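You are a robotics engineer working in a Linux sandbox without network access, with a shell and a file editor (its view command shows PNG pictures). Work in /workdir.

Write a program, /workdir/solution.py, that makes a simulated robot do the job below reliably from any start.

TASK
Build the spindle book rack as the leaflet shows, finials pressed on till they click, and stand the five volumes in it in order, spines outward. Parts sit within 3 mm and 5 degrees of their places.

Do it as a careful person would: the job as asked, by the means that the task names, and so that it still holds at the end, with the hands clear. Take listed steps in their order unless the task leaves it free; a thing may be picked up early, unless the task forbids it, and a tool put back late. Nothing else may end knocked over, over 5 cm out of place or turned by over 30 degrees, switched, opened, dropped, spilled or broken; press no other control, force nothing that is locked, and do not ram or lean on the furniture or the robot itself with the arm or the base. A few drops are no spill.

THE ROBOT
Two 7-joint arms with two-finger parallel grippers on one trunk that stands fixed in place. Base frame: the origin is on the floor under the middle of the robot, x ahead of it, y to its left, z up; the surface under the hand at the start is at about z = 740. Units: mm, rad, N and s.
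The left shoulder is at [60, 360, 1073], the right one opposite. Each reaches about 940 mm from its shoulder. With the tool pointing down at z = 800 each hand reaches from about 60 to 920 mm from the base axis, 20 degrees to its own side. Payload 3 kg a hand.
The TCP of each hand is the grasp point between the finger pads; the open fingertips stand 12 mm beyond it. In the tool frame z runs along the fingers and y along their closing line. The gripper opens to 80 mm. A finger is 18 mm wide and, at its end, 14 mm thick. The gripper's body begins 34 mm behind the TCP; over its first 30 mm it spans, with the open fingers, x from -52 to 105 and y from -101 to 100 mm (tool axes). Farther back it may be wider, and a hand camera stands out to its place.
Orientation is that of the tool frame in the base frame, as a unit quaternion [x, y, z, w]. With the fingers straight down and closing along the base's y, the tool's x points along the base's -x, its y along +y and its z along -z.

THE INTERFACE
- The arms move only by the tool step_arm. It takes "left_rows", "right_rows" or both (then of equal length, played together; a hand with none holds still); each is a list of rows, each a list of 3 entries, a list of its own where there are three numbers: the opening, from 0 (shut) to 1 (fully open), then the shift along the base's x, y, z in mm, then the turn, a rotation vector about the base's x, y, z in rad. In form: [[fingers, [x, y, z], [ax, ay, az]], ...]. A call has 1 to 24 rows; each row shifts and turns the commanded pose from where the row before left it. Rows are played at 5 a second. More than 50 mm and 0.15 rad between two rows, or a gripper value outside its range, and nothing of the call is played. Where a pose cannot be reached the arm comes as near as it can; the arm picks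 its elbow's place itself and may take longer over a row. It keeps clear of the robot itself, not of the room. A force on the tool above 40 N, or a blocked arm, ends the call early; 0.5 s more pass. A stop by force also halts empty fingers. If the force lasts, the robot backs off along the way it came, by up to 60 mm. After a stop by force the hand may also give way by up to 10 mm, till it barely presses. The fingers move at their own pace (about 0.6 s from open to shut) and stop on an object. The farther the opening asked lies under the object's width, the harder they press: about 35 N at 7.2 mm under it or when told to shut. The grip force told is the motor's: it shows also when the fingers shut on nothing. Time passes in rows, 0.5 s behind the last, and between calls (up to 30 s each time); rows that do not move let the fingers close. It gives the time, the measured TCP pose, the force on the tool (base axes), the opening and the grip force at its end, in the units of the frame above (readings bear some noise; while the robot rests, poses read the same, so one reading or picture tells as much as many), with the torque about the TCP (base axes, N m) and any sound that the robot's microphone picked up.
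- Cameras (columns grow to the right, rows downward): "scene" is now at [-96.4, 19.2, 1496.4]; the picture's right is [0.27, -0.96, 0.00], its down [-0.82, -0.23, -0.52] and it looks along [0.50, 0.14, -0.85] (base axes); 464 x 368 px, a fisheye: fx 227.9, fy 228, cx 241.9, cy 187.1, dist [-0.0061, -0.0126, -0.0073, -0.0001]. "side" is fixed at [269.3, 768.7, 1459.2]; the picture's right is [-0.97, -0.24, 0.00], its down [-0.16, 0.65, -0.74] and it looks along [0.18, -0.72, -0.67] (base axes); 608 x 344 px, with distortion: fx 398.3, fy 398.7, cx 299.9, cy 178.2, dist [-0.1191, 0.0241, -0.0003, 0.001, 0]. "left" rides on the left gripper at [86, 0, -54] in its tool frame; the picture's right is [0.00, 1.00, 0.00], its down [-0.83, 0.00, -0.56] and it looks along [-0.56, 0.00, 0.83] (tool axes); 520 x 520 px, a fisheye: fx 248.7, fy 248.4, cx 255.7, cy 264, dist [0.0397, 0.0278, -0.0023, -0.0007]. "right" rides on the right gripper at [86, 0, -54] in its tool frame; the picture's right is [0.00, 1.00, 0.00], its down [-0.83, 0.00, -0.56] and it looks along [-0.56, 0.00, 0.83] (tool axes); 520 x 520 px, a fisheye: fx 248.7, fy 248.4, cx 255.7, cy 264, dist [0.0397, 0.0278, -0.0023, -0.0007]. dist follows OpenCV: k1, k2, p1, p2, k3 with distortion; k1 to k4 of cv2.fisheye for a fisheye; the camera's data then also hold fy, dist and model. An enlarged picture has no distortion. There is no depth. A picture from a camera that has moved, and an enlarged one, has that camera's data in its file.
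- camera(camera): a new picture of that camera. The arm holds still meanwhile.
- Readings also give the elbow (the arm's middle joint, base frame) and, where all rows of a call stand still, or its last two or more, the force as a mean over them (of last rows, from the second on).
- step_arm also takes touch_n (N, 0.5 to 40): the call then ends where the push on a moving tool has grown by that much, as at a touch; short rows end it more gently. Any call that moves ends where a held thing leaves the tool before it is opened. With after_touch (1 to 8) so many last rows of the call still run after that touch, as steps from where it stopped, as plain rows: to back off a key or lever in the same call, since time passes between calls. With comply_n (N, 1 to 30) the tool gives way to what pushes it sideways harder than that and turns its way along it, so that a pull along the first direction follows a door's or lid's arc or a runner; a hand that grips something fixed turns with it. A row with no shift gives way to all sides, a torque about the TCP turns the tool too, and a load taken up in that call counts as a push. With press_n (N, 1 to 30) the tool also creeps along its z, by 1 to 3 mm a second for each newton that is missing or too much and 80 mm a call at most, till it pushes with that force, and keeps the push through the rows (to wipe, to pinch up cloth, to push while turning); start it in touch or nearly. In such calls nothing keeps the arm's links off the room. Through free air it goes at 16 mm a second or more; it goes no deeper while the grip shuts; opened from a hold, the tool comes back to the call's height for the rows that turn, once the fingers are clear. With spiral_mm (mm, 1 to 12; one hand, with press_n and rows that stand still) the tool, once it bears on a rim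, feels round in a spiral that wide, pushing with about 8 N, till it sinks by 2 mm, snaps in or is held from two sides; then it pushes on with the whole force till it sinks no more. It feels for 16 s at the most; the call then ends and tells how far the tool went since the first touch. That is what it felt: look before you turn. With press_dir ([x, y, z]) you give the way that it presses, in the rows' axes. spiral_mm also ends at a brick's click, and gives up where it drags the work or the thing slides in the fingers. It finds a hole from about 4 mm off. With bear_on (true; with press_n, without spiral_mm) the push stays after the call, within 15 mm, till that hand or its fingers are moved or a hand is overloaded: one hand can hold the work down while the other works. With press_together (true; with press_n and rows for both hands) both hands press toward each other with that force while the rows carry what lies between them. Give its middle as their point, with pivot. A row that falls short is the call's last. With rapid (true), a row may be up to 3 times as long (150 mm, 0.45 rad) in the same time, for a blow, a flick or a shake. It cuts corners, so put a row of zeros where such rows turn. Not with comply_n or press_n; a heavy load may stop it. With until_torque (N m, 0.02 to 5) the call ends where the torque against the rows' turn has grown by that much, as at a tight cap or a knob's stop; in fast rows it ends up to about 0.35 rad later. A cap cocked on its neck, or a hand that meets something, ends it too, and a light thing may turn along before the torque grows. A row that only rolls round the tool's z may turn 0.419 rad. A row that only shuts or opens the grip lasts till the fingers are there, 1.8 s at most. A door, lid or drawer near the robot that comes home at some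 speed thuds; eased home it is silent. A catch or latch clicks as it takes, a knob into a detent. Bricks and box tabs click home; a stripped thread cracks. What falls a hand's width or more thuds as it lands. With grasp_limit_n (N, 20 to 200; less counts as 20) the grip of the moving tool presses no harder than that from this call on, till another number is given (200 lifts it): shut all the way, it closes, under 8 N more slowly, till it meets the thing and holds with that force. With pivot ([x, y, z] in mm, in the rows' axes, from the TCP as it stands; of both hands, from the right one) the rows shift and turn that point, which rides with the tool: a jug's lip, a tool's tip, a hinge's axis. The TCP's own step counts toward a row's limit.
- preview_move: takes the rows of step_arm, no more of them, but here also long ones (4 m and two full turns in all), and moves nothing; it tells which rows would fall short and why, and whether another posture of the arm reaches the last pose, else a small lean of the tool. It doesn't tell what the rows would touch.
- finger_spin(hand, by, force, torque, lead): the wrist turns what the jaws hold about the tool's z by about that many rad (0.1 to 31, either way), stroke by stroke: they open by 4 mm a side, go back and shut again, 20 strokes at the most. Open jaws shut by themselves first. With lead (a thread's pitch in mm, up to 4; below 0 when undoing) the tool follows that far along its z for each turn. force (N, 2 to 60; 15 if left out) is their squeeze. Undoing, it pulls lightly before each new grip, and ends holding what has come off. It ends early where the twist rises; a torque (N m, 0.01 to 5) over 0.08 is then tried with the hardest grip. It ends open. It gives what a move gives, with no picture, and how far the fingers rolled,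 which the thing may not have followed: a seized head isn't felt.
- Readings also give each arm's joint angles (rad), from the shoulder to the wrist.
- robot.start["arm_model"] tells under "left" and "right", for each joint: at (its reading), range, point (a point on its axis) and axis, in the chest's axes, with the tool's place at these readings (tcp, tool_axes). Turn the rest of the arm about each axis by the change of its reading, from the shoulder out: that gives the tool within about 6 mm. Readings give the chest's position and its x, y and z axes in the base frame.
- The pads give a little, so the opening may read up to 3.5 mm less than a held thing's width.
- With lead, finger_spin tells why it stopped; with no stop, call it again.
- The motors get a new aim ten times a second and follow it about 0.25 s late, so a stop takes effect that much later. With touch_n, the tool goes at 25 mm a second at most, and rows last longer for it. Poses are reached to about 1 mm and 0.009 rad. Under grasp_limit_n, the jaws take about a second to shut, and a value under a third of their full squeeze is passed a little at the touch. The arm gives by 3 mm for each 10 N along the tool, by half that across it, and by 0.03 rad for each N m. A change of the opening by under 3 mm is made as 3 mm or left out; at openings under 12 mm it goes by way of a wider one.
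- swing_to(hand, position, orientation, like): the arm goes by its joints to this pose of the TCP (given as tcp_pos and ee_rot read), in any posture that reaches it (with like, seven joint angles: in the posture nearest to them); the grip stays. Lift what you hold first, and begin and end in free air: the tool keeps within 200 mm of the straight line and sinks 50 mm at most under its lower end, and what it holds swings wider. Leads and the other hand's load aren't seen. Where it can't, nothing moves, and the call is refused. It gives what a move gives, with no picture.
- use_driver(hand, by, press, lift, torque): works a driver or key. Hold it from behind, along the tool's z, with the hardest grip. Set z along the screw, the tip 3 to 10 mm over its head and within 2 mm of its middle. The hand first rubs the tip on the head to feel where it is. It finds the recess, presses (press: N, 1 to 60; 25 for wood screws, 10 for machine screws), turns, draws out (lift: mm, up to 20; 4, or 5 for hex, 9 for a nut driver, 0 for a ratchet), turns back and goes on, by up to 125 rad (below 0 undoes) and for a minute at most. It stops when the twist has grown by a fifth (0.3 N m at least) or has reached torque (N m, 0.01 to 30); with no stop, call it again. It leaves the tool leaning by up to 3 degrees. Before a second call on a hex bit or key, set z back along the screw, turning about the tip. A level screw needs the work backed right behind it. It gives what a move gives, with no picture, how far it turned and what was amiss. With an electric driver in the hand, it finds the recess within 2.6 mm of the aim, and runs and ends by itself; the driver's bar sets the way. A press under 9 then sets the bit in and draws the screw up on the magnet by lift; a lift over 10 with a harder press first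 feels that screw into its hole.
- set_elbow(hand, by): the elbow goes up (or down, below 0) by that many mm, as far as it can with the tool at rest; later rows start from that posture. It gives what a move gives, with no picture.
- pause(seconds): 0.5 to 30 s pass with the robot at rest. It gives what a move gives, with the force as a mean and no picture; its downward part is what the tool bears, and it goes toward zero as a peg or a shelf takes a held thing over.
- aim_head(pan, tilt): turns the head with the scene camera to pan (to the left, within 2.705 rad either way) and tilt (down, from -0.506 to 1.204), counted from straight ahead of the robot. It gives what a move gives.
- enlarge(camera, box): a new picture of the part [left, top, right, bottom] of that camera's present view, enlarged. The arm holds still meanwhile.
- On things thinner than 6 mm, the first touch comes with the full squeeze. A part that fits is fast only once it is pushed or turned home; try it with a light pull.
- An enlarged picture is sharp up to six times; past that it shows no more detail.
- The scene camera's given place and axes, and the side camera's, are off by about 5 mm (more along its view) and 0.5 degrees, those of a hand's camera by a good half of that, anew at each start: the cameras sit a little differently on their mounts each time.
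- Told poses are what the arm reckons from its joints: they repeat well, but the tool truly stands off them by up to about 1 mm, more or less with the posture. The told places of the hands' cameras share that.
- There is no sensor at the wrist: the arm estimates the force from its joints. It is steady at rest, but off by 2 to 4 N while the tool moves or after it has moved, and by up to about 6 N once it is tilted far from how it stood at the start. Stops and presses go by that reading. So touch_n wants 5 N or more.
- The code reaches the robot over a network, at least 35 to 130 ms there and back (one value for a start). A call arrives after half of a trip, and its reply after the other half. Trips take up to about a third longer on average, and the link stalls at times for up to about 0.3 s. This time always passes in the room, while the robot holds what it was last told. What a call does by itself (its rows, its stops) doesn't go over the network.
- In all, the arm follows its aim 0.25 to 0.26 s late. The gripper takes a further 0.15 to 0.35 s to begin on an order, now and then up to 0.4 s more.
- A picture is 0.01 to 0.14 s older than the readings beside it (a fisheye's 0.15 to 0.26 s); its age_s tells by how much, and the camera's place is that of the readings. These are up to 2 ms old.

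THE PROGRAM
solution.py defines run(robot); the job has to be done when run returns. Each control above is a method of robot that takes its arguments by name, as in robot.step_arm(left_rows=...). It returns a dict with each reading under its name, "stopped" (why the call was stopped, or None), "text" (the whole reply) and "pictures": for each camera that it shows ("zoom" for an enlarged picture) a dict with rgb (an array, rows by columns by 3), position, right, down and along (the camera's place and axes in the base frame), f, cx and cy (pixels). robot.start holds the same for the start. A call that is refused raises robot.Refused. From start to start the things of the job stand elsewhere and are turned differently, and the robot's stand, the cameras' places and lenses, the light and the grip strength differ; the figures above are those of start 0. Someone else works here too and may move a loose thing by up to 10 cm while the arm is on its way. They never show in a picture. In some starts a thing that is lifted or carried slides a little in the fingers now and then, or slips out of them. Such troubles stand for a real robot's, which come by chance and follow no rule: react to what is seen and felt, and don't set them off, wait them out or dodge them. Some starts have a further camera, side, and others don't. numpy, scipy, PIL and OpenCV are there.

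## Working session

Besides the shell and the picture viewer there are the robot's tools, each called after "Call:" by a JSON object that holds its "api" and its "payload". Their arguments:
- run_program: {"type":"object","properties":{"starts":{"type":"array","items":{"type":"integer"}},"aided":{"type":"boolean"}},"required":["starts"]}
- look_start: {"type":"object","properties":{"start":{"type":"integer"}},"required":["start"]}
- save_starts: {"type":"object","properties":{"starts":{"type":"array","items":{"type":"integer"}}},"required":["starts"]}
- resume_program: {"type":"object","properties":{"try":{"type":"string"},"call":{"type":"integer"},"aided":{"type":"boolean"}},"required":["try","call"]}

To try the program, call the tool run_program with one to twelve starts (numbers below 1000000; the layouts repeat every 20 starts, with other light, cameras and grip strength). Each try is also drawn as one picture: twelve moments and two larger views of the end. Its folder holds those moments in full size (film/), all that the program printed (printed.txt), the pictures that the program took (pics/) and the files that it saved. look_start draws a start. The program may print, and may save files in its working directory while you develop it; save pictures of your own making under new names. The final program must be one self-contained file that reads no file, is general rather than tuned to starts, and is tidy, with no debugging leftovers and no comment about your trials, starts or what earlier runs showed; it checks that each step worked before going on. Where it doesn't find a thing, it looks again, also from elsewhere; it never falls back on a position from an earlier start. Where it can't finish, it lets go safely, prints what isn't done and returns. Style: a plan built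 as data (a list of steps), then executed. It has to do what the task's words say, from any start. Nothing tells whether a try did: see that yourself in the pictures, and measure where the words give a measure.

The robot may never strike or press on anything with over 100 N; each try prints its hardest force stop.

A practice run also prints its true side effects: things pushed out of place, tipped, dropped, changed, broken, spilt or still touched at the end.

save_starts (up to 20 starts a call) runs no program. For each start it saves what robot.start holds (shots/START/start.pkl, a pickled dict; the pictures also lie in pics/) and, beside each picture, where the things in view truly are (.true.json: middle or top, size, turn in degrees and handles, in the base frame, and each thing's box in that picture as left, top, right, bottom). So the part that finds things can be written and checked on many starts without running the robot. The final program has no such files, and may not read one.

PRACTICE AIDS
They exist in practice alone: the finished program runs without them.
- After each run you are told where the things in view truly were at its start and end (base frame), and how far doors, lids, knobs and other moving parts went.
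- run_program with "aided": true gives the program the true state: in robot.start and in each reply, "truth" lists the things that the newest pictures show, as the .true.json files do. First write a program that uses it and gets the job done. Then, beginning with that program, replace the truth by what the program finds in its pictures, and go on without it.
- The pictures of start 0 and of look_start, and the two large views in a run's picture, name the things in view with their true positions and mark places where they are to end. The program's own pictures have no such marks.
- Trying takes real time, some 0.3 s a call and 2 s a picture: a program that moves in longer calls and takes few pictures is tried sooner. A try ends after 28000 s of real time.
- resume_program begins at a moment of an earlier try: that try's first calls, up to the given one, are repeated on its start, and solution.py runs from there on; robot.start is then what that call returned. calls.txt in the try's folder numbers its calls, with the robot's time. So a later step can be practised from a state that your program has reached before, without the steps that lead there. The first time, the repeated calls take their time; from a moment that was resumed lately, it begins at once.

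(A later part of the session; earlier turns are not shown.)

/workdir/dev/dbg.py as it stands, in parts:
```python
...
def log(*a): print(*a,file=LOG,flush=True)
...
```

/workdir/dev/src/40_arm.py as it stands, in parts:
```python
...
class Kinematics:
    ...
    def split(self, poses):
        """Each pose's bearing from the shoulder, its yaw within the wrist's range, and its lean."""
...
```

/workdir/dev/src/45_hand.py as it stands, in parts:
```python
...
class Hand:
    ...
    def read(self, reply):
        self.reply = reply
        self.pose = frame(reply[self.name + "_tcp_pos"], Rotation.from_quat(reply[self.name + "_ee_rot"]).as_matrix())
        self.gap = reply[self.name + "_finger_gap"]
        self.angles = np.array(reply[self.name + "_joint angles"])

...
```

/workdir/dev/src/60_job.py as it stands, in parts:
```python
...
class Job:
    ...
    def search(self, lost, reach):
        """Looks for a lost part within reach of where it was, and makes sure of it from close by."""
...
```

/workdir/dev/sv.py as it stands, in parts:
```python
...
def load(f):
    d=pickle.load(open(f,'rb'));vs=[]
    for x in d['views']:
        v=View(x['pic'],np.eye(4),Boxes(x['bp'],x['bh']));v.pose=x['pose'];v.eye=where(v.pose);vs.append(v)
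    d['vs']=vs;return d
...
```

Call:
{"api": "run_program", "payload": {"starts": [372,373,374,375,376,377,378,379,380,381,382,383], "aided": true}}

```text
start 372: the program ran to its end; ended at 3112 s after 2327 calls; force stops 0; side effects: rack finial3 on the floor; picture: runs/070_start372/film.png
truly, at the start (base frame, mm): rack base middle [655.0, 65.0, 757.0], turned -81.0 degrees; spindle middle [745.0, -110.0, 796.0], turned 0.0 degrees; spindle middle [745.0, -160.0, 796.0], turned 0.0 degrees; spindle middle [745.0, -210.0, 796.0], turned 0.0 degrees; spindle middle [745.0, -260.0, 796.0], turned 0.0 degrees; long rail middle [535.0, 70.0, 747.0], turned -90.0 degrees; short rail middle [462.0, 146.0, 747.0], turned -12.0 degrees; short rail middle [457.0, -17.0, 747.0], turned 145.0 degrees; divider middle [601.0, -158.0, 784.0], turned -72.0 degrees; divider middle [616.0, -204.0, 784.0], turned -72.0 degrees; divider middle [631.0, -250.0, 784.0], turned -72.0 degrees; divider middle [646.0, -295.0, 784.0], turned -72.0 degrees; red volume middle [696.0, 397.0, 817.0], turned -88.0 degrees; blue volume middle [564.0, 293.0, 817.0], turned -88.0 degrees; yellow volume middle [698.0, 331.0, 817.0], turned -88.0 degrees; green volume middle [701.0, 265.0, 817.0], turned -88.0 degrees
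truly, at the end (base frame, mm): rack base middle [655.0, 65.0, 757.0], turned -81.0 degrees; spindle middle [695.0, 175.0, 808.0], turned 40.0 degrees; spindle middle [726.0, -27.0, 808.0], turned 8.0 degrees; spindle middle [585.0, 158.0, 808.0], turned 24.0 degrees; spindle middle [615.0, -44.0, 808.0], turned 10.0 degrees; long rail middle [711.0, 74.0, 839.0], turned -82.0 degrees; short rail middle [671.0, -36.0, 839.0], turned -81.0 degrees; short rail middle [641.0, 166.0, 839.0], turned -81.0 degrees; divider middle [638.0, 122.0, 796.0], turned -81.0 degrees; divider middle [644.0, 84.0, 796.0], turned -81.0 degrees; divider middle [650.0, 45.0, 796.0], turned -81.0 degrees; divider middle [656.0, 6.0, 796.0], turned -81.0 degrees; red volume middle [696.0, 397.0, 817.0], turned -88.0 degrees; blue volume middle [564.0, 293.0, 817.0], turned -88.0 degrees; yellow volume middle [698.0, 331.0, 817.0], turned -88.0 degrees; green volume middle [701.0, 265.0, 817.0], turned -88.0 degrees
front right finial <run_path>.Trouble: no finial is to be seen
off: volume 1:[-243.1, 100.4, -28.0]t0 volume 2:[-200.2, -46.2, -28.0]t0 volume 3:[-256.0, 92.1, -28.0]t0 volume 4:[-229.5, 84.7, -28.0]t0 4 clicks 3 318 MB

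start 373: the program ran to its end; ended at 1136 s after 801 calls; force stops 0; side effects: none; picture: runs/070_start373/film.png
truly, at the start (base frame, mm): rack base middle [577.0, 110.0, 757.0], turned -90.0 degrees; spindle middle [637.0, -81.0, 796.0], turned -4.0 degrees; spindle middle [634.0, -131.0, 796.0], turned -4.0 degrees; spindle middle [630.0, -181.0, 796.0], turned -4.0 degrees; spindle middle [627.0, -231.0, 796.0], turned -4.0 degrees; long rail middle [308.0, 47.0, 747.0], turned -90.0 degrees; short rail middle [435.0, 163.0, 747.0], turned -7.0 degrees; short rail middle [414.0, 28.0, 747.0], turned -116.0 degrees; divider middle [524.0, -73.0, 784.0], turned -90.0 degrees; divider middle [524.0, -121.0, 784.0], turned -90.0 degrees; divider middle [524.0, -169.0, 784.0], turned -90.0 degrees; divider middle [524.0, -217.0, 784.0], turned -90.0 degrees; red volume middle [613.0, 431.0, 817.0], turned -90.0 degrees; blue volume middle [477.0, 332.0, 817.0], turned -90.0 degrees; yellow volume middle [613.0, 365.0, 817.0], turned -90.0 degrees; green volume middle [613.0, 299.0, 817.0], turned -90.0 degrees
truly, at the end (base frame, mm): rack base middle [551.0, 110.0, 757.0], turned -89.0 degrees; spindle middle [637.0, -81.0, 796.0], turned -4.0 degrees; spindle middle [634.0, -131.0, 796.0], turned -4.0 degrees; spindle middle [630.0, -181.0, 796.0], turned -4.0 degrees; spindle middle [627.0, -231.0, 796.0], turned -4.0 degrees; long rail middle [308.0, 47.0, 747.0], turned -90.0 degrees; short rail middle [530.0, -400.0, 747.0], turned -90.0 degrees; short rail middle [381.0, 49.0, 747.0], turned -180.0 degrees; divider middle [522.0, -45.0, 769.0], turned -90.0 degrees; divider middle [543.0, 169.0, 796.0], turned -89.0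 degrees; divider middle [544.0, 129.0, 796.0], turned -89.0 degrees; divider middle [544.0, 90.0, 796.0], turned -90.0 degrees; red volume middle [613.0, 431.0, 817.0], turned -90.0 degrees; blue volume middle [477.0, 332.0, 817.0], turned -90.0 degrees; yellow volume middle [613.0, 365.0, 817.0], turned -90.0 degrees; green volume middle [613.0, 299.0, 817.0], turned -90.0 degrees
divider 4 n_path>.Trouble: the fingers met something on their way to the divider
off: divider 4:[-38.9, 0.7, 0.0]t0 back left spindle:[294.0, 26.7, -12.0]t0 back right spindle:[91.0, 26.7, -12.0]t0 front left spindle:[294.0, 138.7, -12.0]t0 12 clicks 0 315 MB

start 374: the program ran to its end; ended at 1623 s after 1034 calls; force stops 0; side effects: none; picture: runs/070_start374/film.png
truly, at the start (base frame, mm): rack base middle [573.0, 81.0, 757.0], turned -96.0 degrees; spindle middle [637.0, -129.0, 796.0], turned 2.0 degrees; spindle middle [639.0, -179.0, 796.0], turned 2.0 degrees; spindle middle [640.0, -229.0, 796.0], turned 2.0 degrees; spindle middle [641.0, -279.0, 796.0], turned 2.0 degrees; long rail middle [323.0, 95.0, 747.0], turned -94.0 degrees; short rail middle [401.0, 148.0, 747.0], turned -8.0 degrees; short rail middle [384.0, -250.0, 747.0], turned 73.0 degrees; divider middle [539.0, -121.0, 784.0], turned -91.0 degrees; divider middle [538.0, -169.0, 784.0], turned -91.0 degrees; divider middle [537.0, -217.0, 784.0], turned -91.0 degrees; divider middle [536.0, -265.0, 784.0], turned -91.0 degrees; red volume middle [601.0, 401.0, 817.0], turned -90.0 degrees; blue volume middle [465.0, 302.0, 817.0], turned -90.0 degrees; yellow volume middle [601.0, 335.0, 817.0], turned -90.0 degrees; green volume middle [600.0, 269.0, 817.0], turned -90.0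 degrees
truly, at the end (base frame, mm): rack base middle [538.0, 103.0, 757.0], turned -96.0 degrees; spindle middle [603.0, 199.0, 808.0], turned -51.0 degrees; spindle middle [584.0, -4.0, 808.0], turned 25.0 degrees; spindle middle [491.0, 210.0, 808.0], turned 55.0 degrees; spindle middle [472.0, 7.0, 808.0], turned 40.0 degrees; long rail middle [594.0, 98.0, 839.0], turned -96.0 degrees; short rail middle [548.0, 205.0, 839.0], turned -95.0 degrees; short rail middle [529.0, 2.0, 839.0], turned -96.0 degrees; divider middle [535.0, 163.0, 796.0], turned -95.0 degrees; divider middle [531.0, 124.0, 796.0], turned -95.0 degrees; divider middle [527.0, 85.0, 796.0], turned -95.0 degrees; divider middle [524.0, 45.0, 796.0], turned -95.0 degrees; red volume middle [537.0, 181.0, 845.0], turned -95.0 degrees; blue volume middle [533.0, 145.0, 845.0], turned -96.0 degrees; yellow volume middle [530.0, 104.0, 845.0], turned -95.0 degrees; green volume middle [527.0, 65.0, 845.0], turned -96.0 degrees
off: 0 clicks 4 316 MB

start 375: the program ran to its end; ended at 1832 s after 1130 calls; force stops 0; side effects: none; picture: runs/070_start375/film.png
truly, at the start (base frame, mm): rack base middle [710.0, 170.0, 757.0], turned -90.0 degrees; spindle middle [798.0, 4.0, 796.0], turned -2.0 degrees; spindle middle [796.0, -46.0, 796.0], turned -2.0 degrees; spindle middle [794.0, -96.0, 796.0], turned -2.0 degrees; spindle middle [792.0, -146.0, 796.0], turned -2.0 degrees; long rail middle [811.0, 188.0, 747.0], turned 90.0 degrees; short rail middle [523.0, 296.0, 747.0], turned 13.0 degrees; short rail middle [640.0, -266.0, 747.0], turned -155.0 degrees; divider middle [694.0, 7.0, 784.0], turned -89.0 degrees; divider middle [694.0, -41.0, 784.0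], turned -89.0 degrees; divider middle [695.0, -89.0, 784.0], turned -89.0 degrees; divider middle [695.0, -137.0, 784.0], turned -89.0 degrees; red volume middle [763.0, 481.0, 817.0], turned -90.0 degrees; blue volume middle [627.0, 382.0, 817.0], turned -90.0 degrees; yellow volume middle [763.0, 415.0, 817.0], turned -90.0 degrees; green volume middle [763.0, 349.0, 817.0], turned -90.0 degrees
truly, at the end (base frame, mm): rack base middle [511.0, 169.0, 757.0], turned -90.0 degrees; spindle middle [566.0, 271.0, 808.0], turned 30.0 degrees; spindle middle [568.0, 68.0, 808.0], turned 14.0 degrees; spindle middle [455.0, 67.0, 808.0], turned 31.0 degrees; spindle middle [454.0, 271.0, 808.0], turned 46.0 degrees; long rail middle [567.0, 170.0, 839.0], turned -90.0 degrees; short rail middle [511.0, 272.0, 839.0], turned -90.0 degrees; short rail middle [512.0, 67.0, 839.0], turned -90.0 degrees; divider middle [502.0, 228.0, 796.0], turned -90.0 degrees; divider middle [503.0, 189.0, 796.0], turned -90.0 degrees; divider middle [502.0, 150.0, 796.0], turned -89.0 degrees; divider middle [503.0, 110.0, 796.0], turned -90.0 degrees; red volume middle [503.0, 248.0, 845.0], turned -90.0 degrees; blue volume middle [504.0, 208.0, 845.0], turned -89.0 degrees; yellow volume middle [502.0, 170.0, 845.0], turned -90.0 degrees; green volume middle [504.0, 130.0, 845.0], turned -90.0 degrees
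off: 0 clicks 4 312 MB

start 376: the program ran to its end; ended at 1655 s after 1084 calls; force stops 0; side effects: none; picture: runs/070_start376/film.png
truly, at the start (base frame, mm): rack base middle [716.0, -31.0, 757.0], turned -89.0 degrees; spindle middle [798.0, -228.0, 796.0], turned -1.0 degrees; spindle middle [798.0, -278.0, 796.0], turned -1.0 degrees; spindle middle [797.0, -328.0, 796.0], turned -1.0 degrees; spindle middle [796.0, -378.0, 796.0], turned -1.0 degrees; long rail middle [586.0, -26.0, 747.0], turned -101.0 degrees; short rail middle [531.0, 197.0, 747.0], turned 167.0 degrees; short rail middle [533.0, -225.0, 747.0], turned -114.0 degrees; divider middle [691.0, -200.0, 784.0], turned -93.0 degrees; divider middle [689.0, -248.0, 784.0], turned -93.0 degrees; divider middle [686.0, -296.0, 784.0], turned -93.0 degrees; divider middle [684.0, -344.0, 784.0], turned -93.0 degrees; red volume middle [763.0, 281.0, 817.0], turned -90.0 degrees; blue volume middle [627.0, 182.0, 817.0], turned -90.0 degrees; yellow volume middle [763.0, 215.0, 817.0], turned -90.0 degrees; green volume middle [763.0, 149.0, 817.0], turned -90.0 degrees
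truly, at the end (base frame, mm): rack base middle [697.0, -32.0, 757.0], turned -89.0 degrees; spindle middle [752.0, 71.0, 808.0], turned 32.0 degrees; spindle middle [756.0, -133.0, 808.0], turned 15.0 degrees; spindle middle [640.0, 68.0, 808.0], turned 46.0 degrees; spindle middle [644.0, -135.0, 808.0], turned 16.0 degrees; long rail middle [754.0, -31.0, 839.0], turned -89.0 degrees; short rail middle [700.0, -135.0, 839.0], turned -89.0 degrees; short rail middle [696.0, 70.0, 839.0], turned -89.0 degrees; divider middle [689.0, 27.0, 796.0], turned -89.0 degrees; divider middle [689.0, -13.0, 796.0], turned -89.0 degrees; divider middle [690.0, -52.0, 796.0], turned -89.0 degrees; divider middle [691.0, -92.0, 796.0], turned -89.0 degrees; red volume middle [688.0, 46.0, 845.0], turned -89.0 degrees; blue volume middle [689.0, 7.0, 845.0], turned -89.0 degrees; yellow volume middle [689.0, -33.0, 845.0], turned -89.0 degrees; green volume middle [691.0, -72.0, 845.0], turned -89.0 degrees
off: 0 clicks 4 318 MB

start 377: the program ran to its end; ended at 1602 s after 1056 calls; force stops 0; side effects: none; picture: runs/070_start377/film.png
truly, at the start (base frame, mm): rack base middle [679.0, 63.0, 757.0], turned -90.0 degrees; spindle middle [711.0, -122.0, 796.0], turned -3.0 degrees; spindle middle [708.0, -172.0, 796.0], turned -3.0 degrees; spindle middle [706.0, -222.0, 796.0], turned -3.0 degrees; spindle middle [703.0, -272.0, 796.0], turned -3.0 degrees; long rail middle [539.0, 77.0, 747.0], turned -84.0 degrees; short rail middle [433.0, 140.0, 747.0], turned 8.0 degrees; short rail middle [460.0, -79.0, 747.0], turned 153.0 degrees; divider middle [573.0, -114.0, 784.0], turned -79.0 degrees; divider middle [582.0, -161.0, 784.0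], turned -79.0 degrees; divider middle [591.0, -209.0, 784.0], turned -79.0 degrees; divider middle [600.0, -256.0, 784.0], turned -79.0 degrees; red volume middle [713.0, 381.0, 817.0], turned -90.0 degrees; blue volume middle [577.0, 282.0, 817.0], turned -90.0 degrees; yellow volume middle [713.0, 315.0, 817.0], turned -90.0 degrees; green volume middle [713.0, 249.0, 817.0], turned -90.0 degrees
truly, at the end (base frame, mm): rack base middle [640.0, 64.0, 757.0], turned -89.0 degrees; spindle middle [695.0, 166.0, 808.0], turned 77.0 degrees; spindle middle [698.0, -37.0, 808.0], turned 15.0 degrees; spindle middle [583.0, 165.0, 808.0], turned 31.0 degrees; spindle middle [586.0, -39.0, 808.0], turned 15.0 degrees; long rail middle [697.0, 64.0, 839.0], turned -89.0 degrees; short rail middle [642.0, -38.0, 839.0], turned -89.0 degrees; short rail middle [639.0, 166.0, 839.0], turned -90.0 degrees; divider middle [631.0, 123.0, 796.0], turned -89.0 degrees; divider middle [632.0, 83.0, 796.0], turned -89.0 degrees; divider middle [632.0, 44.0, 796.0], turned -89.0 degrees; divider middle [632.0, 5.0, 796.0], turned -89.0 degrees; red volume middle [631.0, 143.0, 845.0], turned -90.0 degrees; blue volume middle [631.0, 104.0, 845.0], turned -89.0 degrees; yellow volume middle [632.0, 63.0, 845.0], turned -89.0 degrees; green volume middle [632.0, 25.0, 845.0], turned -89.0 degrees
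off: 0 clicks 4 324 MB

start 378: the program ran to its end; ended at 1548 s after 1024 calls; force stops 0; side effects: none; picture: runs/070_start378/film.png
truly, at the start (base frame, mm): rack base middle [658.0, 18.0, 757.0], turned -93.0 degrees; spindle middle [745.0, -160.0, 796.0], turned 0.0 degrees; spindle middle [745.0, -210.0, 796.0], turned 0.0 degrees; spindle middle [745.0, -260.0, 796.0], turned 0.0 degrees; spindle middle [745.0, -310.0, 796.0], turned 0.0 degrees; long rail middle [531.0, -61.0, 747.0], turned -95.0 degrees; short rail middle [435.0, 174.0, 747.0], turned -164.0 degrees; short rail middle [475.0, -75.0, 747.0], turned -11.0 degrees; divider middle [649.0, -168.0, 784.0], turned -93.0 degrees; divider middle [647.0, -215.0, 784.0], turned -93.0 degrees; divider middle [644.0, -263.0, 784.0], turned -93.0 degrees; divider middle [642.0, -311.0, 784.0], turned -93.0 degrees; red volume middle [713.0, 331.0, 817.0], turned -90.0 degrees; blue volume middle [577.0, 232.0, 817.0], turned -90.0 degrees; yellow volume middle [713.0, 265.0, 817.0], turned -90.0 degrees; green volume middle [713.0, 199.0, 817.0], turned -90.0 degrees
truly, at the end (base frame, mm): rack base middle [646.0, 20.0, 757.0], turned -93.0 degrees; spindle middle [707.0, 118.0, 808.0], turned 43.0 degrees; spindle middle [697.0, -85.0, 808.0], turned 12.0 degrees; spindle middle [596.0, 124.0, 808.0], turned 43.0 degrees; spindle middle [586.0, -79.0, 808.0], turned 28.0 degrees; long rail middle [703.0, 16.0, 839.0], turned -93.0 degrees; short rail middle [642.0, -82.0, 839.0], turned -93.0 degrees; short rail middle [652.0, 121.0, 839.0], turned -93.0 degrees; divider middle [642.0, 79.0, 796.0], turned -93.0 degrees; divider middle [639.0, 40.0,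 796.0], turned -93.0 degrees; divider middle [637.0, 0.0, 796.0], turned -93.0 degrees; divider middle [635.0, -39.0, 796.0], turned -93.0 degrees; red volume middle [643.0, 99.0, 845.0], turned -93.0 degrees; blue volume middle [641.0, 58.0, 845.0], turned -93.0 degrees; yellow volume middle [639.0, 19.0, 845.0], turned -93.0 degrees; green volume middle [638.0, -20.0, 845.0], turned -93.0 degrees
off: 0 clicks 4 315 MB

start 379: the program ran to its end; ended at 1628 s after 1028 calls; force stops 0; side effects: none; picture: runs/070_start379/film.png
truly, at the start (base frame, mm): rack base middle [507.0, 35.0, 757.0], turned -91.0 degrees; spindle middle [595.0, -160.0, 796.0], turned 0.0 degrees; spindle middle [595.0, -210.0, 796.0], turned 0.0 degrees; spindle middle [595.0, -260.0, 796.0], turned 0.0 degrees; spindle middle [595.0, -310.0, 796.0], turned 0.0 degrees; long rail middle [391.0, 30.0, 747.0], turned -87.0 degrees; short rail middle [342.0, 86.0, 747.0], turned -6.0 degrees; short rail middle [302.0, -255.0, 747.0], turned -149.0 degrees; divider middle [454.0, -146.0, 784.0], turned -74.0 degrees; divider middle [467.0, -193.0, 784.0], turned -74.0 degrees; divider middle [480.0, -239.0, 784.0], turned -74.0 degrees; divider middle [493.0, -285.0, 784.0], turned -74.0 degrees; red volume middle [563.0, 331.0, 817.0], turned -90.0 degrees; blue volume middle [427.0, 232.0, 817.0], turned -90.0 degrees; yellow volume middle [563.0, 265.0, 817.0], turned -90.0 degrees; green volume middle [563.0, 199.0, 817.0], turned -90.0 degrees
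truly, at the end (base frame, mm): rack base middle [495.0, 35.0, 757.0], turned -91.0 degrees; spindle middle [552.0, 137.0, 808.0], turned -78.0 degrees; spindle middle [550.0, -67.0, 808.0], turned 14.0 degrees; spindle middle [440.0, 138.0, 808.0], turned 45.0 degrees; spindle middle [438.0, -66.0, 808.0], turned 45.0 degrees; long rail middle [551.0, 35.0, 839.0], turned -91.0 degrees; short rail middle [495.0, -67.0, 839.0], turned -91.0 degrees; short rail middle [497.0, 137.0, 839.0], turned -90.0 degrees; divider middle [487.0, 94.0, 796.0], turned 90.0 degrees; divider middle [487.0, 55.0, 796.0], turned -91.0 degrees; divider middle [487.0, 15.0, 796.0], turned -91.0 degrees; divider middle [486.0, -24.0, 796.0], turned -91.0 degrees; red volume middle [487.0, 113.0, 845.0], turned -91.0 degrees; blue volume middle [488.0, 75.0, 845.0], turned -90.0 degrees; yellow volume middle [486.0, 36.0, 845.0], turned -91.0 degrees; green volume middle [488.0, -4.0, 845.0], turned -91.0 degrees
off: 0 clicks 4 352 MB

start 380: the program ran to its end; ended at 3972 s after 2917 calls; force stops 0; side effects: rack finial0 on the floor; picture: runs/070_start380/film.png
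truly, at the start (base frame, mm): rack base middle [518.0, 125.0, 757.0], turned -90.0 degrees; spindle middle [580.0, -64.0, 796.0], turned 1.0 degrees; spindle middle [581.0, -114.0, 796.0], turned 1.0 degrees; spindle middle [581.0, -164.0, 796.0], turned 1.0 degrees; spindle middle [582.0, -214.0, 796.0], turned 1.0 degrees; long rail middle [361.0, 132.0, 747.0], turned -78.0 degrees; short rail middle [299.0, 255.0, 747.0], turned 1.0 degrees; short rail middle [337.0, -110.0, 747.0], turned 163.0 degrees; divider middle [478.0, -110.0, 784.0], turned -90.0 degrees; divider middle [478.0, -158.0, 784.0], turned -90.0 degrees; divider middle [478.0, -206.0, 784.0], turned -90.0 degrees; divider middle [478.0, -254.0, 784.0], turned -90.0 degrees; red volume middle [553.0, 432.0, 817.0], turned -95.0 degrees; blue volume middle [409.0, 346.0, 817.0], turned -95.0 degrees; yellow volume middle [547.0, 366.0, 817.0], turned -95.0 degrees; green volume middle [541.0, 300.0, 817.0], turned -95.0 degrees
truly, at the end (base frame, mm): rack base middle [499.0, 125.0, 757.0], turned -90.0 degrees; spindle middle [555.0, 227.0, 808.0], turned -48.0 degrees; spindle middle [555.0, 23.0, 808.0], turned 14.0 degrees; spindle middle [443.0, 227.0, 808.0], turned 45.0 degrees; spindle middle [443.0, 23.0, 808.0], turned 31.0 degrees; long rail middle [555.0, 125.0, 839.0], turned -90.0 degrees; short rail middle [499.0, 23.0, 839.0], turned -90.0 degrees; short rail middle [499.0, 227.0, 839.0], turned -90.0 degrees; divider middle [490.0, 185.0, 796.0], turned -90.0 degrees; divider middle [491.0, 145.0, 796.0], turned -90.0 degrees; divider middle [490.0, 105.0, 796.0], turned -90.0 degrees; divider middle [490.0, 66.0, 796.0], turned -90.0 degrees; red volume middle [553.0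, 432.0, 817.0], turned -95.0 degrees; blue volume middle [409.0, 346.0, 817.0], turned -95.0 degrees; yellow volume middle [547.0, 366.0, 817.0], turned -95.0 degrees; green volume middle [541.0, 300.0, 817.0], turned -95.0 degrees
front right finial <run_path>.Trouble: no finial is to be seen
off: volume 1:[-228.6, 62.0, -28.0]t0 volume 2:[-181.8, -82.0, -28.0]t0 volume 3:[-241.0, 56.0, -28.0]t0 volume 4:[-214.2, 50.0, -28.0]t0 4 clicks 3 327 MB

start 381: the program ran to its end; ended at 1544 s after 974 calls; force stops 0; side effects: none; picture: runs/070_start381/film.png
truly, at the start (base frame, mm): rack base middle [510.0, 18.0, 757.0], turned 86.0 degrees; spindle middle [595.0, -164.0, 796.0], turned -4.0 degrees; spindle middle [592.0, -214.0, 796.0], turned -4.0 degrees; spindle middle [588.0, -264.0, 796.0], turned -4.0 degrees; spindle middle [585.0, -314.0, 796.0], turned -4.0 degrees; long rail middle [352.0, 43.0, 747.0], turned -87.0 degrees; short rail middle [288.0, -11.0, 747.0], turned -14.0 degrees; short rail middle [322.0, -290.0, 747.0], turned 176.0 degrees; divider middle [485.0, -163.0, 784.0], turned -90.0 degrees; divider middle [485.0, -211.0, 784.0], turned -90.0 degrees; divider middle [485.0, -259.0, 784.0], turned -90.0 degrees; divider middle [485.0, -307.0, 784.0], turned -90.0 degrees; red volume middle [553.0, 338.0, 817.0], turned -98.0 degrees; blue volume middle [405.0, 259.0, 817.0], turned -98.0 degrees; yellow volume middle [544.0, 273.0, 817.0], turned -98.0 degrees; green volume middle [535.0, 207.0, 817.0], turned -98.0 degrees
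truly, at the end (base frame, mm): rack base middle [510.0, 18.0, 757.0], turned 86.0 degrees; spindle middle [448.0, -79.0, 808.0], turned 11.0 degrees; spindle middle [462.0, 124.0, 808.0], turned 41.0 degrees; spindle middle [560.0, -87.0, 808.0], turned 11.0 degrees; spindle middle [573.0, 117.0, 808.0], turned -48.0 degrees; long rail middle [454.0, 22.0, 839.0], turned -94.0 degrees; short rail middle [504.0, -83.0, 839.0], turned 86.0 degrees; short rail middle [517.0, 120.0, 839.0], turned 86.0 degrees; divider middle [515.0, -41.0, 796.0], turned -94.0 degrees; divider middle [518.0, -2.0, 796.0], turned -94.0 degrees; divider middle [520.0, 38.0, 796.0], turned -93.0 degrees; divider middle [522.0, 77.0, 796.0], turned -94.0 degrees; red volume middle [513.0, -63.0, 845.0], turned 86.0 degrees; blue volume middle [515.0, -22.0, 845.0], turned 86.0 degrees; yellow volume middle [519.0, 17.0, 845.0], turned 86.0 degrees; green volume middle [522.0, 56.0, 845.0], turned 87.0 degrees
off: 0 clicks 4 325 MB

start 382: the program ran to its end; ended at 1925 s after 1215 calls; force stops 0; side effects: none; picture: runs/070_start382/film.png
truly, at the start (base frame, mm): rack base middle [727.0, 135.0, 757.0], turned -90.0 degrees; spindle middle [795.0, -60.0, 796.0], turned 0.0 degrees; spindle middle [795.0, -110.0, 796.0], turned 0.0 degrees; spindle middle [795.0, -160.0, 796.0], turned 0.0 degrees; spindle middle [795.0, -210.0, 796.0], turned 0.0 degrees; long rail middle [506.0, -25.0, 747.0], turned 89.0 degrees; short rail middle [494.0, 235.0, 747.0], turned 8.0 degrees; short rail middle [457.0, -10.0, 747.0], turned -179.0 degrees; divider middle [675.0, -48.0, 784.0], turned -87.0 degrees; divider middle [678.0, -96.0, 784.0], turned -87.0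 degrees; divider middle [680.0, -144.0, 784.0], turned -87.0 degrees; divider middle [682.0, -192.0, 784.0], turned -87.0 degrees; red volume middle [746.0, 451.0, 817.0], turned -86.0 degrees; blue volume middle [617.0, 344.0, 817.0], turned -86.0 degrees; yellow volume middle [750.0, 385.0, 817.0], turned -86.0 degrees; green volume middle [754.0, 319.0, 817.0], turned -86.0 degrees
truly, at the end (base frame, mm): rack base middle [698.0, 135.0, 757.0], turned -90.0 degrees; spindle middle [754.0, 237.0, 808.0], turned 77.0 degrees; spindle middle [755.0, 33.0, 808.0], turned 14.0 degrees; spindle middle [642.0, 237.0, 808.0], turned 45.0 degrees; spindle middle [643.0, 33.0, 808.0], turned 15.0 degrees; long rail middle [754.0, 135.0, 839.0], turned 90.0 degrees; short rail middle [699.0, 33.0, 839.0], turned -90.0 degrees; short rail middle [698.0, 237.0, 839.0], turned -90.0 degrees; divider middle [690.0, 194.0, 796.0], turned -90.0 degrees; divider middle [690.0, 154.0, 796.0], turned -90.0 degrees; divider middle [691.0, 115.0, 796.0], turned -90.0 degrees; divider middle [691.0, 76.0, 796.0], turned -90.0 degrees; red volume middle [689.0, 213.0, 845.0], turned -89.0 degrees; blue volume middle [690.0, 174.0, 845.0], turned -90.0 degrees; yellow volume middle [691.0, 133.0, 845.0], turned -89.0 degrees; green volume middle [691.0, 96.0, 845.0], turned -90.0 degrees
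off: 0 clicks 4 316 MB

start 383: the program ran to its end; ended at 1492 s after 981 calls; force stops 0; side effects: none; picture: runs/070_start383/film.png
truly, at the start (base frame, mm): rack base middle [562.0, 72.0, 757.0], turned -93.0 degrees; spindle middle [635.0, -91.0, 796.0], turned 0.0 degrees; spindle middle [635.0, -141.0, 796.0], turned 0.0 degrees; spindle middle [636.0, -191.0, 796.0], turned 0.0 degrees; spindle middle [636.0, -241.0, 796.0], turned 0.0 degrees; long rail middle [385.0, 73.0, 747.0], turned 89.0 degrees; short rail middle [357.0, -124.0, 747.0], turned 149.0 degrees; short rail middle [391.0, -313.0, 747.0], turned -140.0 degrees; divider middle [522.0, -107.0, 784.0], turned -89.0 degrees; divider middle [522.0, -155.0, 784.0], turned -89.0 degrees; divider middle [523.0, -203.0, 784.0], turned -89.0 degrees; divider middle [523.0, -251.0, 784.0], turned -89.0 degrees; red volume middle [606.0, 397.0, 817.0], turned -95.0 degrees; blue volume middle [461.0, 312.0, 817.0], turned -95.0 degrees; yellow volume middle [600.0, 332.0, 817.0], turned -95.0 degrees; green volume middle [594.0, 266.0, 817.0], turned -95.0 degrees
truly, at the end (base frame, mm): rack base middle [551.0, 73.0, 757.0], turned -92.0 degrees; spindle middle [611.0, 173.0, 808.0], turned -33.0 degrees; spindle middle [603.0, -31.0, 808.0], turned 10.0 degrees; spindle middle [500.0, 177.0, 808.0], turned 42.0 degrees; spindle middle [491.0, -26.0, 808.0], turned 28.0 degrees; long rail middle [607.0, 71.0, 839.0], turned 88.0 degrees; short rail middle [556.0, 175.0, 839.0], turned -92.0 degrees; short rail middle [547.0, -29.0, 839.0], turned -92.0 degrees; divider middle [545.0, 133.0, 796.0], turned -92.0 degrees; divider middle [543.0, 93.0, 796.0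], turned -93.0 degrees; divider middle [542.0, 54.0, 796.0], turned -92.0 degrees; divider middle [541.0, 14.0, 796.0], turned -92.0 degrees; red volume middle [547.0, 153.0, 845.0], turned -93.0 degrees; blue volume middle [545.0, 113.0, 845.0], turned -92.0 degrees; yellow volume middle [543.0, 73.0, 845.0], turned -92.0 degrees; green volume middle [542.0, 35.0, 845.0], turned -92.0 degrees
off: 0 clicks 4 314 MB
```

```bash
cd /workdir; for s in 372 380; do echo == $s; n=$(grep -n "slipped" runs/070_start$s/log.txt | head -1 | cut -d: -f1); grep -n "slipped" runs/070_start$s/log.txt | cut -c1-80| head; sed -n "$((n-12)),$((n+14))p" runs/070_start$s/log.txt | grep -vE 'lift_elbow|swing_back' | cut -c1-210; done
```

```text
== 372
446:   !! the finial slipped out of the jaws
447:  !! the finial slipped out of the jaws
448: !! the finial slipped out of the jaws
#775 install front right finial
 #775 detour finial(805.0,-186.2,749.0|-69.7) front right finial
  -> (Way[right c7.9 [807.0, -201.0, 756.0] yaw35 lean[0.0, -15.0] rel0.0],Way[right c6.4 [437.0, 18.0, 756.0] yaw45 lean[0.0, -15.0] rel0.0])  
 #775 relocate finial(805.0,-186.2,749.0|-69.7) Way[right c7.9 [807.0, -201.0, 756.0] yaw35 lean[0.0, -15.0] rel0.0] Way[right c6.4 [437.0, 18.0, 756.0] yaw45 lean[0.0, -15.0] rel0.0]
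  #775 grasp finial(805.0,-186.2,749.0|-69.7) Way[right c7.9 [807.0, -201.0, 756.0] yaw35 lean[0.0, -15.0] rel0.0]
   resting @781 s0.72 d[0.0, 0.3, 0.3] r[2.0, 0.0, -0.1]
   resting @781 s0.70 d[-0.1, 2.7, -1.4] r[-4.1, 0.0, 0.2]
   resting @781 s0.36 d[0.4, -6.1, 8.1] r[-59.3, -0.0, 3.1]
   _finial @781 s0.72 d[0.0, 0.3, 0.3] r[2.0, 0.0, -0.1]
   -> None gap29.1 
  #785 set_down Way[right c6.4 [437.0, 18.0, 756.0] yaw45 lean[0.0, -15.0] rel0.0]
   #789 step_arm {'touch_n': 12} STOP stopped in row 3 (right hand): the held thing left the tool; the commanded pose is now the measured one SOUND None 
   !! the finial slipped out of the jaws
  !! the finial slipped out of the jaws
 !! the finial slipped out of the jaws
#789 recover 1
   #790 pause {'seconds': 0.5} STOP None SOUND thud, thud heard: thud, thud
 #794 watch_rack right
  re_rack @796 s0.66 d[0.1, -0.5, -0.2] r[0.0, 0.0, -0.0] T[0.2, 0.3, 0.9] y0 t0
  -> True  
 #796 search finial(433.1,32.9,848.5|-58.2) 150
  #813 find_fallen (.,.)
   -> M(604.0,-37.6,824.0|179.1) s0.35t89 M(596.3,37.7,800.8|0.2) s0.35t8 M(574.0,70.5,767.6|74.9) s0.32t89  
  search @830 s0.16 d[-0.7, 7.2, -1.9] r[-4.7, 0.0, -0.0]
  search @847 s0.14 d[2.8, -1.0, 1.7] r[4.3, -5.6, 0.0]
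== 380
133: !! the spindle slipped out of the jaws
402:   !! the finial slipped out of the jaws
403:  !! the finial slipped out of the jaws
404: !! the finial slipped out of the jaws
469:  !! the finial slipped out of the jaws
470: !! the finial slipped out of the jaws
499:   !! the finial slipped out of the jaws
500:  !! the finial slipped out of the jaws
501: !! the finial slipped out of the jaws
  re_rack @305 s0.76 d[-0.0, 0.3, -0.5] r[0.0, 0.0, -0.2] T[0.4, 0.0, 1.2] y0 t0
 #305 insert right Way[right c3.1 [491.0, 66.0, 828.0] yaw-0 lean[0.0, 0.0] rel5]
  -> True F[0.4, 2.2, 1.5] gap11.8 
 #309 inspect right divider 4
  re_rack @311 s0.72 d[-0.1, -0.1, -0.2] r[0.0, 0.0, 0.3] T[0.8, -0.1, 0.9] y-0 t0
  inspect @311 s0.73 d[0.5, 0.2, 0.2] r[-0.1, -0.2, 0.1] T[-0.3, -0.2, 0.2] y-0 t0
  -> (0.5,0.2,0.2|0.1)  
#311 install back left spindle
 #311 grasp spindle(579.6,-64.6,748.0|91.0) Way[left c3.5 [580.0, -65.0, 835.0] yaw-14 lean[0.0, 0.0] rel0.0]
  resting @321 s0.68 d[0.0, 1.2, 0.1] r[0.0, 0.0, -0.0]
  -> None gap7.3 
   #325 step_arm {} STOP stopped in row 5 (left hand): the held thing left the tool; the commanded pose is now the measured one SOUND None 
 !! the spindle slipped out of the jaws
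#325 recover 0
 #334 watch_rack right
  re_rack @336 s0.74 d[0.5, -0.5, -0.4] r[0.0, 0.0, -0.2] T[1.2, 0.4, 1.1] y0 t0
  -> True  
 #336 search spindle(579.9,-63.3,773.1|-13.9) 110
  #357 find_fallen (.,.)
   -> M(579.4,-63.5,748.5|-0.0) s0.61t0 M(651.2,68.3,804.5|-113.8) s0.38t59 M(644.9,71.9,825.7|89.1) s0.37t91  (13s)
  search @374 s0.63 d[0.2, 0.3, -0.5] r[0.1, 0.3, 0.0]
#374 install back left spindle
 #374 grasp spindle(579.5,-63.2,748.0|0.0) Way[left c3.5 [579.0, -63.0, 835.0] yaw-15 lean[0.0, -0.0] rel0.0]
  resting @385 s0.67 d[0.1, 0.5, 0.0] r[-0.0, -0.0, -0.0]
```

```bash
cd /workdir; grep -nE '!!|search|-> M|install|grasp|push|relocate|STOP' runs/070_start373/log.txt | cut -c1-190 | sed -n 8,50p; cat dev/slips.py
```

```text
52: #209 grasp divider(523.2,-73.3,746.0|90.5) Way[left c3.2 [523.0, -73.0, 811.0] yaw0 lean[0.0, 0.0] rel0.0]
56:   #221 step_arm {} STOP stopped in row 5 (left hand): the held thing left the tool; the commanded pose is now the measured one SOUND None 
57:  !! the divider slipped out of the jaws
58: !! the divider slipped out of the jaws
64: #233 search divider(522.2,-72.4,871.8|-89.4) 110
67:   -> M(523.7,-81.1,758.0|90.9) s0.81t73 M(621.1,37.6,770.6|172.6) s0.41t66 M(578.0,-6.2,767.5|90.3) s0.32t69  (5s)
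68:  search @268 s0.82 d[1.7, -0.9, -0.2] r[-0.4, -1.0, -0.2]
69:#268 install divider 1
70: #268 grasp divider(523.6,-121.3,746.0|90.5) Way[left c3.3 [524.0, -121.0, 811.0] yaw0 lean[0.0, 0.0] rel0.0]
91:#302 install divider 2
92: #302 grasp divider(523.9,-169.3,746.0|90.5) Way[right c4.6 [524.0, -169.0, 811.0] yaw0 lean[0.0, 0.0] rel0.0]
112:#335 install divider 3
113: #335 grasp divider(524.3,-217.3,746.0|90.5) Way[right c4.4 [524.0, -217.0, 811.0] yaw0 lean[0.0, 0.0] rel0.0]
133:#364 install divider 4
138: !! the divider cannot be got at
144: #371 search divider(524.6,-80.8,756.3|-89.9) 110
148:   -> M(522.4,-80.9,756.5|92.3) s0.83t72 M(622.3,36.8,768.4|177.5) s0.41t61 M(553.1,62.4,814.3|-90.8) s0.34t91  (6s)
149:  search @409 s0.83 d[0.5, -0.2, 0.5] r[-0.1, -0.6, -0.8]
150:#409 install divider 4
155: !! the divider cannot be got at
160: #415 search divider(522.6,-80.3,756.2|-90.2) 150
162:   -> M(522.1,-80.9,756.4|89.8) s0.83t72 M(620.6,35.5,769.6|178.1) s0.39t54 M(549.1,57.4,773.7|87.3) s0.37t19  (7s)
163:  search @449 s0.81 d[0.7, -0.5, 0.0] r[-0.0, -0.2, 0.0]
164:#449 install divider 4
169: !! the divider cannot be got at
174: #455 search divider(522.6,-80.6,755.7|-90.2) 190
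176:   -> M(521.8,-81.0,755.7|91.0) s0.82t72 M(534.2,117.9,790.5|91.3) s0.44t10 M(540.5,145.4,788.0|82.2) s0.40t7  (10s)
177:  search @489 s0.77 d[-0.9, -0.6, 0.8] r[-0.6, -0.6, -0.2]
178:#489 install divider 4
181: #489 relocate divider(522.4,-80.5,756.8|-89.8) Way[right c22.2 [522.0, -49.0, 782.0] yaw0 lean[18.0, -0.0] rel0.0] Way[right c11.2 [500.0, -520.0, 760.0] yaw-30 lean[-0.0, -0.0] rel0.0]
182:  #489 grasp divider(522.4,-80.5,756.8|-89.8) Way[right c22.2 [522.0, -49.0, 782.0] yaw0 lean[18.0, -0.0] rel0.0]
184:   #497 step_arm {'touch_n': 8} STOP stopped in row 5 (right hand): the force on the tool changed by as much as was asked; the commanded pose now lies on the row's line, as far along as 
185:   !! the fingers met something on their way to the divider
186:  !! the fingers met something on their way to the divider
187: !! the fingers met something on their way to the divider
192:#504 install divider 4
197: !! the divider cannot be got at
202: #508 search divider(522.1,-80.7,756.1|90.3) 150
204:   -> M(522.1,-81.1,756.8|90.0) s0.81t72 M(549.1,59.6,770.0|89.3) s0.45t10 M(621.3,37.6,769.1|176.8) s0.41t58  (7s)
205:  search @542 s0.82 d[0.3, -0.4, 0.5] r[-0.1, -0.7, -0.1]
206:#542 install divider 4
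209: #542 relocate divider(522.5,-80.5,756.6|89.8) Way[right c22.6 [542.0, -49.0, 782.0] yaw0 lean[18.0, -0.0] rel0.0] Way[right c11.2 [487.0, -530.0, 760.0] yaw-30 lean[-0.0, -0.0] rel0.0]
210:  #542 grasp divider(522.5,-80.5,756.6|89.8) Way[right c22.6 [542.0, -49.0, 782.0] yaw0 lean[18.0, -0.0] rel0.0]
import glob,re,sys
for f in sorted(sum((glob.glob(f'/workdir/runs/{a}*/log.txt') for a in sys.argv[1:]),[])):
    out=[];part=''
    for l in open(f):
        m=re.search(r'grasp ([a-z ]+)\(',l)
        if m:part=m[1]
        m=re.search(r'load @(\d+) s([\d.]+) d\[(.*?)\] r\[(.*?)\]',l)
        if m:
            v=[float(x) for x in m[3].split(',')];r=[float(x) for x in m[4].split(',')]
            if sum(x*x for x in v)**.5>3.8 or max(map(abs,r))>7: out.append(f'{part}@{m[1]} {v}{r}')
        if 'held thing left' in l: out.append(f'OUT {part} {l.split()[0]} {re.search(r"row \d+",l)[0]}')
    if out:print(f[-20:-8],*out,sep='\n   ')
```

```bash
cd /workdir; grep -nE '!!|search |-> M|install .*finial|grasp finial|set_down|STOP|bring' runs/070_start380/log.txt | sed -n '/install back left finial/,$p' | cut -c1-180 | head -60; dev/py dev/r.py 070_start372 map-1 070_start380 map-1; cat dev/src/10_geometry.py | sed -n 1,30p >/dev/null
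```

```text
343:#662 install back left finial
347:  #662 grasp finial(286.2,100.0,749.0|120.0) Way[right c1.5 [276.0, 117.0, 754.0] yaw120 lean[0.0, 0.0] rel0.0]
356:  #681 set_down Way[right c2.1 [285.0, 110.0, 754.0] yaw180 lean[-0.0, -0.0] rel0.0]
362: #692 grasp finial(305.6,110.7,749.0|179.6) Way[right c6.3 [285.0, 111.0, 756.0] yaw180 lean[0.0, 48.0] rel0.0]
368: #702 bring right back left finial
382:   #724 step_arm {'touch_n': 28} STOP None SOUND snap heard: snap
389:#728 install back right finial
393:  #728 grasp finial(343.9,-21.8,749.0|31.2) Way[right c1.2 [361.0, -11.0, 754.0] yaw31 lean[-0.0, -0.0] rel0.0]
399:  #738 set_down Way[right c2.1 [285.0, 110.0, 754.0] yaw180 lean[-0.0, -0.0] rel0.0]
400:   #740 step_arm {} STOP stopped in row 8 (right hand): the held thing left the tool; the commanded pose is now the measured one SOUND thud heard: thud
402:   !! the finial slipped out of the jaws
403:  !! the finial slipped out of the jaws
404: !! the finial slipped out of the jaws
409: #748 search finial(343.9,-21.4,904.6|27.2) 110
411:   -> M(408.3,0.0,749.4|16.1) s0.74t94 M(293.4,23.8,745.5|0.0) s0.42t3 M(396.2,-4.7,749.3|2.7) s0.40t96  
412:  search @782 s0.75 d[1.3, 0.3, 0.2] r[2.4, -3.3, -0.0]
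413:#782 install back right finial
414: #782 grasp finial(408.3,-0.3,748.1|22.9) Way[left c6.5 [388.0, -5.0, 754.0] yaw-167 lean[-0.0, 52.0] rel0.0]
421: #797 bring left back right finial
436:   #820 step_arm {'touch_n': 28} STOP None SOUND snap heard: snap
443:#824 install front left finial
447:  #824 grasp finial(277.8,36.8,749.0|-41.2) Way[right c1.7 [293.0, 24.0, 754.0] yaw139 lean[0.0, -0.0] rel0.0]
453:  #838 set_down Way[right c1.5 [285.0, 80.0, 754.0] yaw0 lean[0.0, -0.0] rel0.0]
455:   #846 step_arm {'touch_n': 6} STOP stopped in row 8 (right hand): the force on the tool changed by as much as was asked; the commanded pose now lies on the row's line, as far
460: #850 grasp finial(304.7,82.6,749.0|-179.3) Way[right c5.1 [285.0, 82.0, 756.0] yaw181 lean[0.0, 54.0] rel0.0]
466: #861 bring right front left finial
467:   #863 step_arm {} STOP stopped in row 5 (right hand): the held thing left the tool; the commanded pose is now the measured one SOUND thud heard: thud
469:  !! the finial slipped out of the jaws
470: !! the finial slipped out of the jaws
472:   #864 pause {'seconds': 0.5} STOP None SOUND thud heard: thud
478: #875 search finial(306.4,82.4,862.9|-174.5) 110
480:   -> M(248.6,-2.8,739.6|0.0) s0.08t1 M(248.5,60.3,739.9|0.0) s0.07t3 M(248.6,112.3,740.1|0.0) s0.07t2  
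485:#943 install front left finial
489:  #943 grasp finial(655.2,-205.6,749.0|-116.9) Way[right c4.9 [644.0, -225.0, 756.0] yaw41 lean[-0.0, -15.0] rel0.0]
496:  #957 set_down Way[right c5.3 [313.0, 167.0, 756.0] yaw8 lean[0.0, -15.0] rel0.0]
497:   #961 step_arm {'touch_n': 12} STOP stopped in row 4 (right hand): the held thing left the tool; the commanded pose is now the measured one SOUND thud heard: thud
499:   !! the finial slipped out of the jaws
500:  !! the finial slipped out of the jaws
501: !! the finial slipped out of the jaws
506: #968 search finial(332.7,176.4,835.7|-146.0) 150
510:   -> M(339.5,173.7,748.7|19.3) s0.81t94 M(319.0,167.6,737.9|0.1) s0.58t6 M(461.1,320.0,832.7|0.0) s0.47t2  
511:  search @1007 s0.74 d[0.6, -0.5, 0.1] r[0.1, -4.7, -0.0]
512: #1007 search finial(306.4,82.4,862.9|-174.5) 150
517:   -> M(319.7,167.6,747.8|-0.1) s0.65t7 M(331.5,171.5,748.0|0.1) s0.51t14 M(327.7,171.7,760.4|-0.1) s0.36t14  
520:  search @1055 s0.41 d[1.1, 0.4, -2.8] r[3.1, -4.8, 0.0]
521:#1055 install front left finial
525:  #1055 grasp finial(339.2,174.1,748.1|-161.7) Way[right c7.3 [319.0, 167.0, 753.0] yaw12 lean[0.0, -2.0] rel0.0]
532:  #1069 set_down Way[right c2.2 [284.0, 50.0, 754.0] yaw-8 lean[0.0, -0.0] rel0.0]
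535:   #1076 step_arm {'touch_n': 6} STOP stopped in row 9 (right hand): the force on the tool changed by as much as was asked; the commanded pose now lies on the row's line, as fa
540: #1080 grasp finial(304.2,49.8,749.0|177.3) Way[right c5.0 [284.0, 51.0, 756.0] yaw177 lean[-0.0, 54.0] rel0.0]
546: #1091 bring right front left finial
560:   #1113 step_arm {'touch_n': 28} STOP None SOUND snap heard: snap
567:#1117 install front right finial
568: #1117 grasp finial(321.1,168.0,745.1|-0.3) Way[right c8.8 [321.0, 171.0, 766.0] yaw224 lean[5.0, -22.0] rel0.0]
570:  !! the finial is not where it was
571: !! the finial is not where it was
577: #1132 search finial(321.1,168.0,745.1|-134.3) 110
581:   -> M(418.6,105.2,769.9|-84.8) s0.25t88 M(433.0,135.3,779.7|104.3) s0.25t77 M(425.3,226.9,778.2|0.2) s0.24t10  
586:#1206 install front right finial
587: !! no finial is to be seen
```

View /workdir/tmp/o.png

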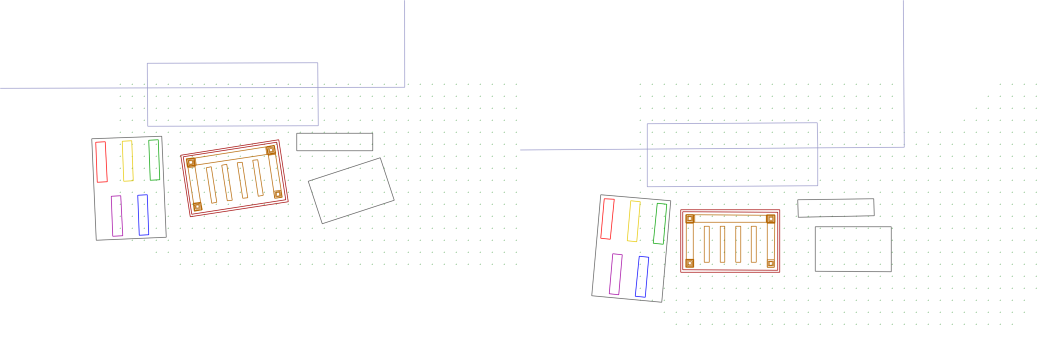

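```bash
cd /workdir; cat > tmp/c.py <<'E'
import glob,re,pickle,numpy as np,os
for f in sorted(glob.glob('/workdir/runs/0[4-7]*/log.txt')):
    L=open(f).read().split('\n');sp=None
    for i,l in enumerate(L):
        if 'held thing left' in l and 'finial slipped' in ' '.join(L[i:i+4]):
            ctx=[x for x in L[max(0,i-8):i] if re.search(r'#\d+ (set_down|bring|grasp|aim|push_on)',x)][-1].split()[1]
            s=next((x for x in L[i:] if 'search finial(' in x),None)
            if not s:continue
            p=np.array([float(v) for v in re.search(r'finial\((.*?)\|',s)[1].split(',')]);j=L.index(s,i)
            m=next((re.search(r'M\((.*?)\|(.*?)\) s([\d.]+)',x) for x in L[j:j+12] if '-> M(' in x),None)
            if not m: continue
            q=np.array([float(v) for v in m[1].split(',')])
            if sp is None:
                try: sp=pickle.load(open(os.path.dirname(f)+'/rec.pkl','rb'))['states'][-1][1]['spots']
                except Exception: sp=np.zeros((1,2))
            edge=sp[:,0].min()-50
            print(f[-20:-8],ctx[:8].ljust(8),re.search(r'row \d+',l)[0],'touch' if 'touch_n' in l else '     ','h',int(p[2]-749),'edge',int(p[0]-edge),'->',(q-p)[:2].round().astype(int).tolist(),int(np.hypot(*(q-p)[:2])),'z',int(q[2]-749),'s',m[3])
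E
dev/py tmp/c.py
```

```text
050_start258 bring    row 10       h 152 edge 93 -> [44, -44] 62 z -9 s 0.77
050_start262 bring    row 5       h 119 edge 47 -> [5, -60] 60 z -1 s 0.67
050_start262 set_down row 4       h 108 edge 335 -> [3, 22] 22 z -2 s 0.71
050_start264 set_down row 8 touch h 0 edge 49 -> [1, 46] 46 z -2 s 0.73
056_start317 bring    row 24       h 151 edge 209 -> [82, -28] 86 z -1 s 0.79
062_start344 bring    row 22       h 153 edge 140 -> [-29, -36] 46 z -10 s 0.70
062_start345 bring    row 21       h 153 edge 76 -> [-78, -10] 78 z -3 s 0.72
062_start345 bring    row 6       h 135 edge 116 -> [-4, 30] 29 z -2 s 0.82
062_start347 bring    row 5       h 130 edge 121 -> [79, 0] 78 z -3 s 0.75
062_start347 bring    row 6       h 151 edge 38 -> [60, 52] 79 z -1 s 0.79
067_start370 set_down row 23       h 155 edge 191 -> [35, -18] 39 z 9 s 0.84
067_start371 bring    row 7       h 155 edge 61 -> [46, -75] 87 z -1 s 0.81
070_start372 set_down row 3 touch h 99 edge 43 -> [171, -70] 184 z 75 s 0.35
070_start380 set_down row 8       h 155 edge 103 -> [64, 21] 67 z 0 s 0.74
070_start380 bring    row 5       h 113 edge 66 -> [-58, -85] 102 z -9 s 0.08
070_start380 set_down row 4 touch h 86 edge 92 -> [7, -3] 7 z 0 s 0.81
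070_start382 bring    row 14       h 152 edge 49 -> [17, -46] 48 z 0 s 0.71
070_start382 bring    row 11       h 154 edge 40 -> [-39, -113] 119 z -1 s 0.71
070_start382 bring    row 20       h 149 edge 90 -> [66, 22] 69 z 0 s 0.69
```

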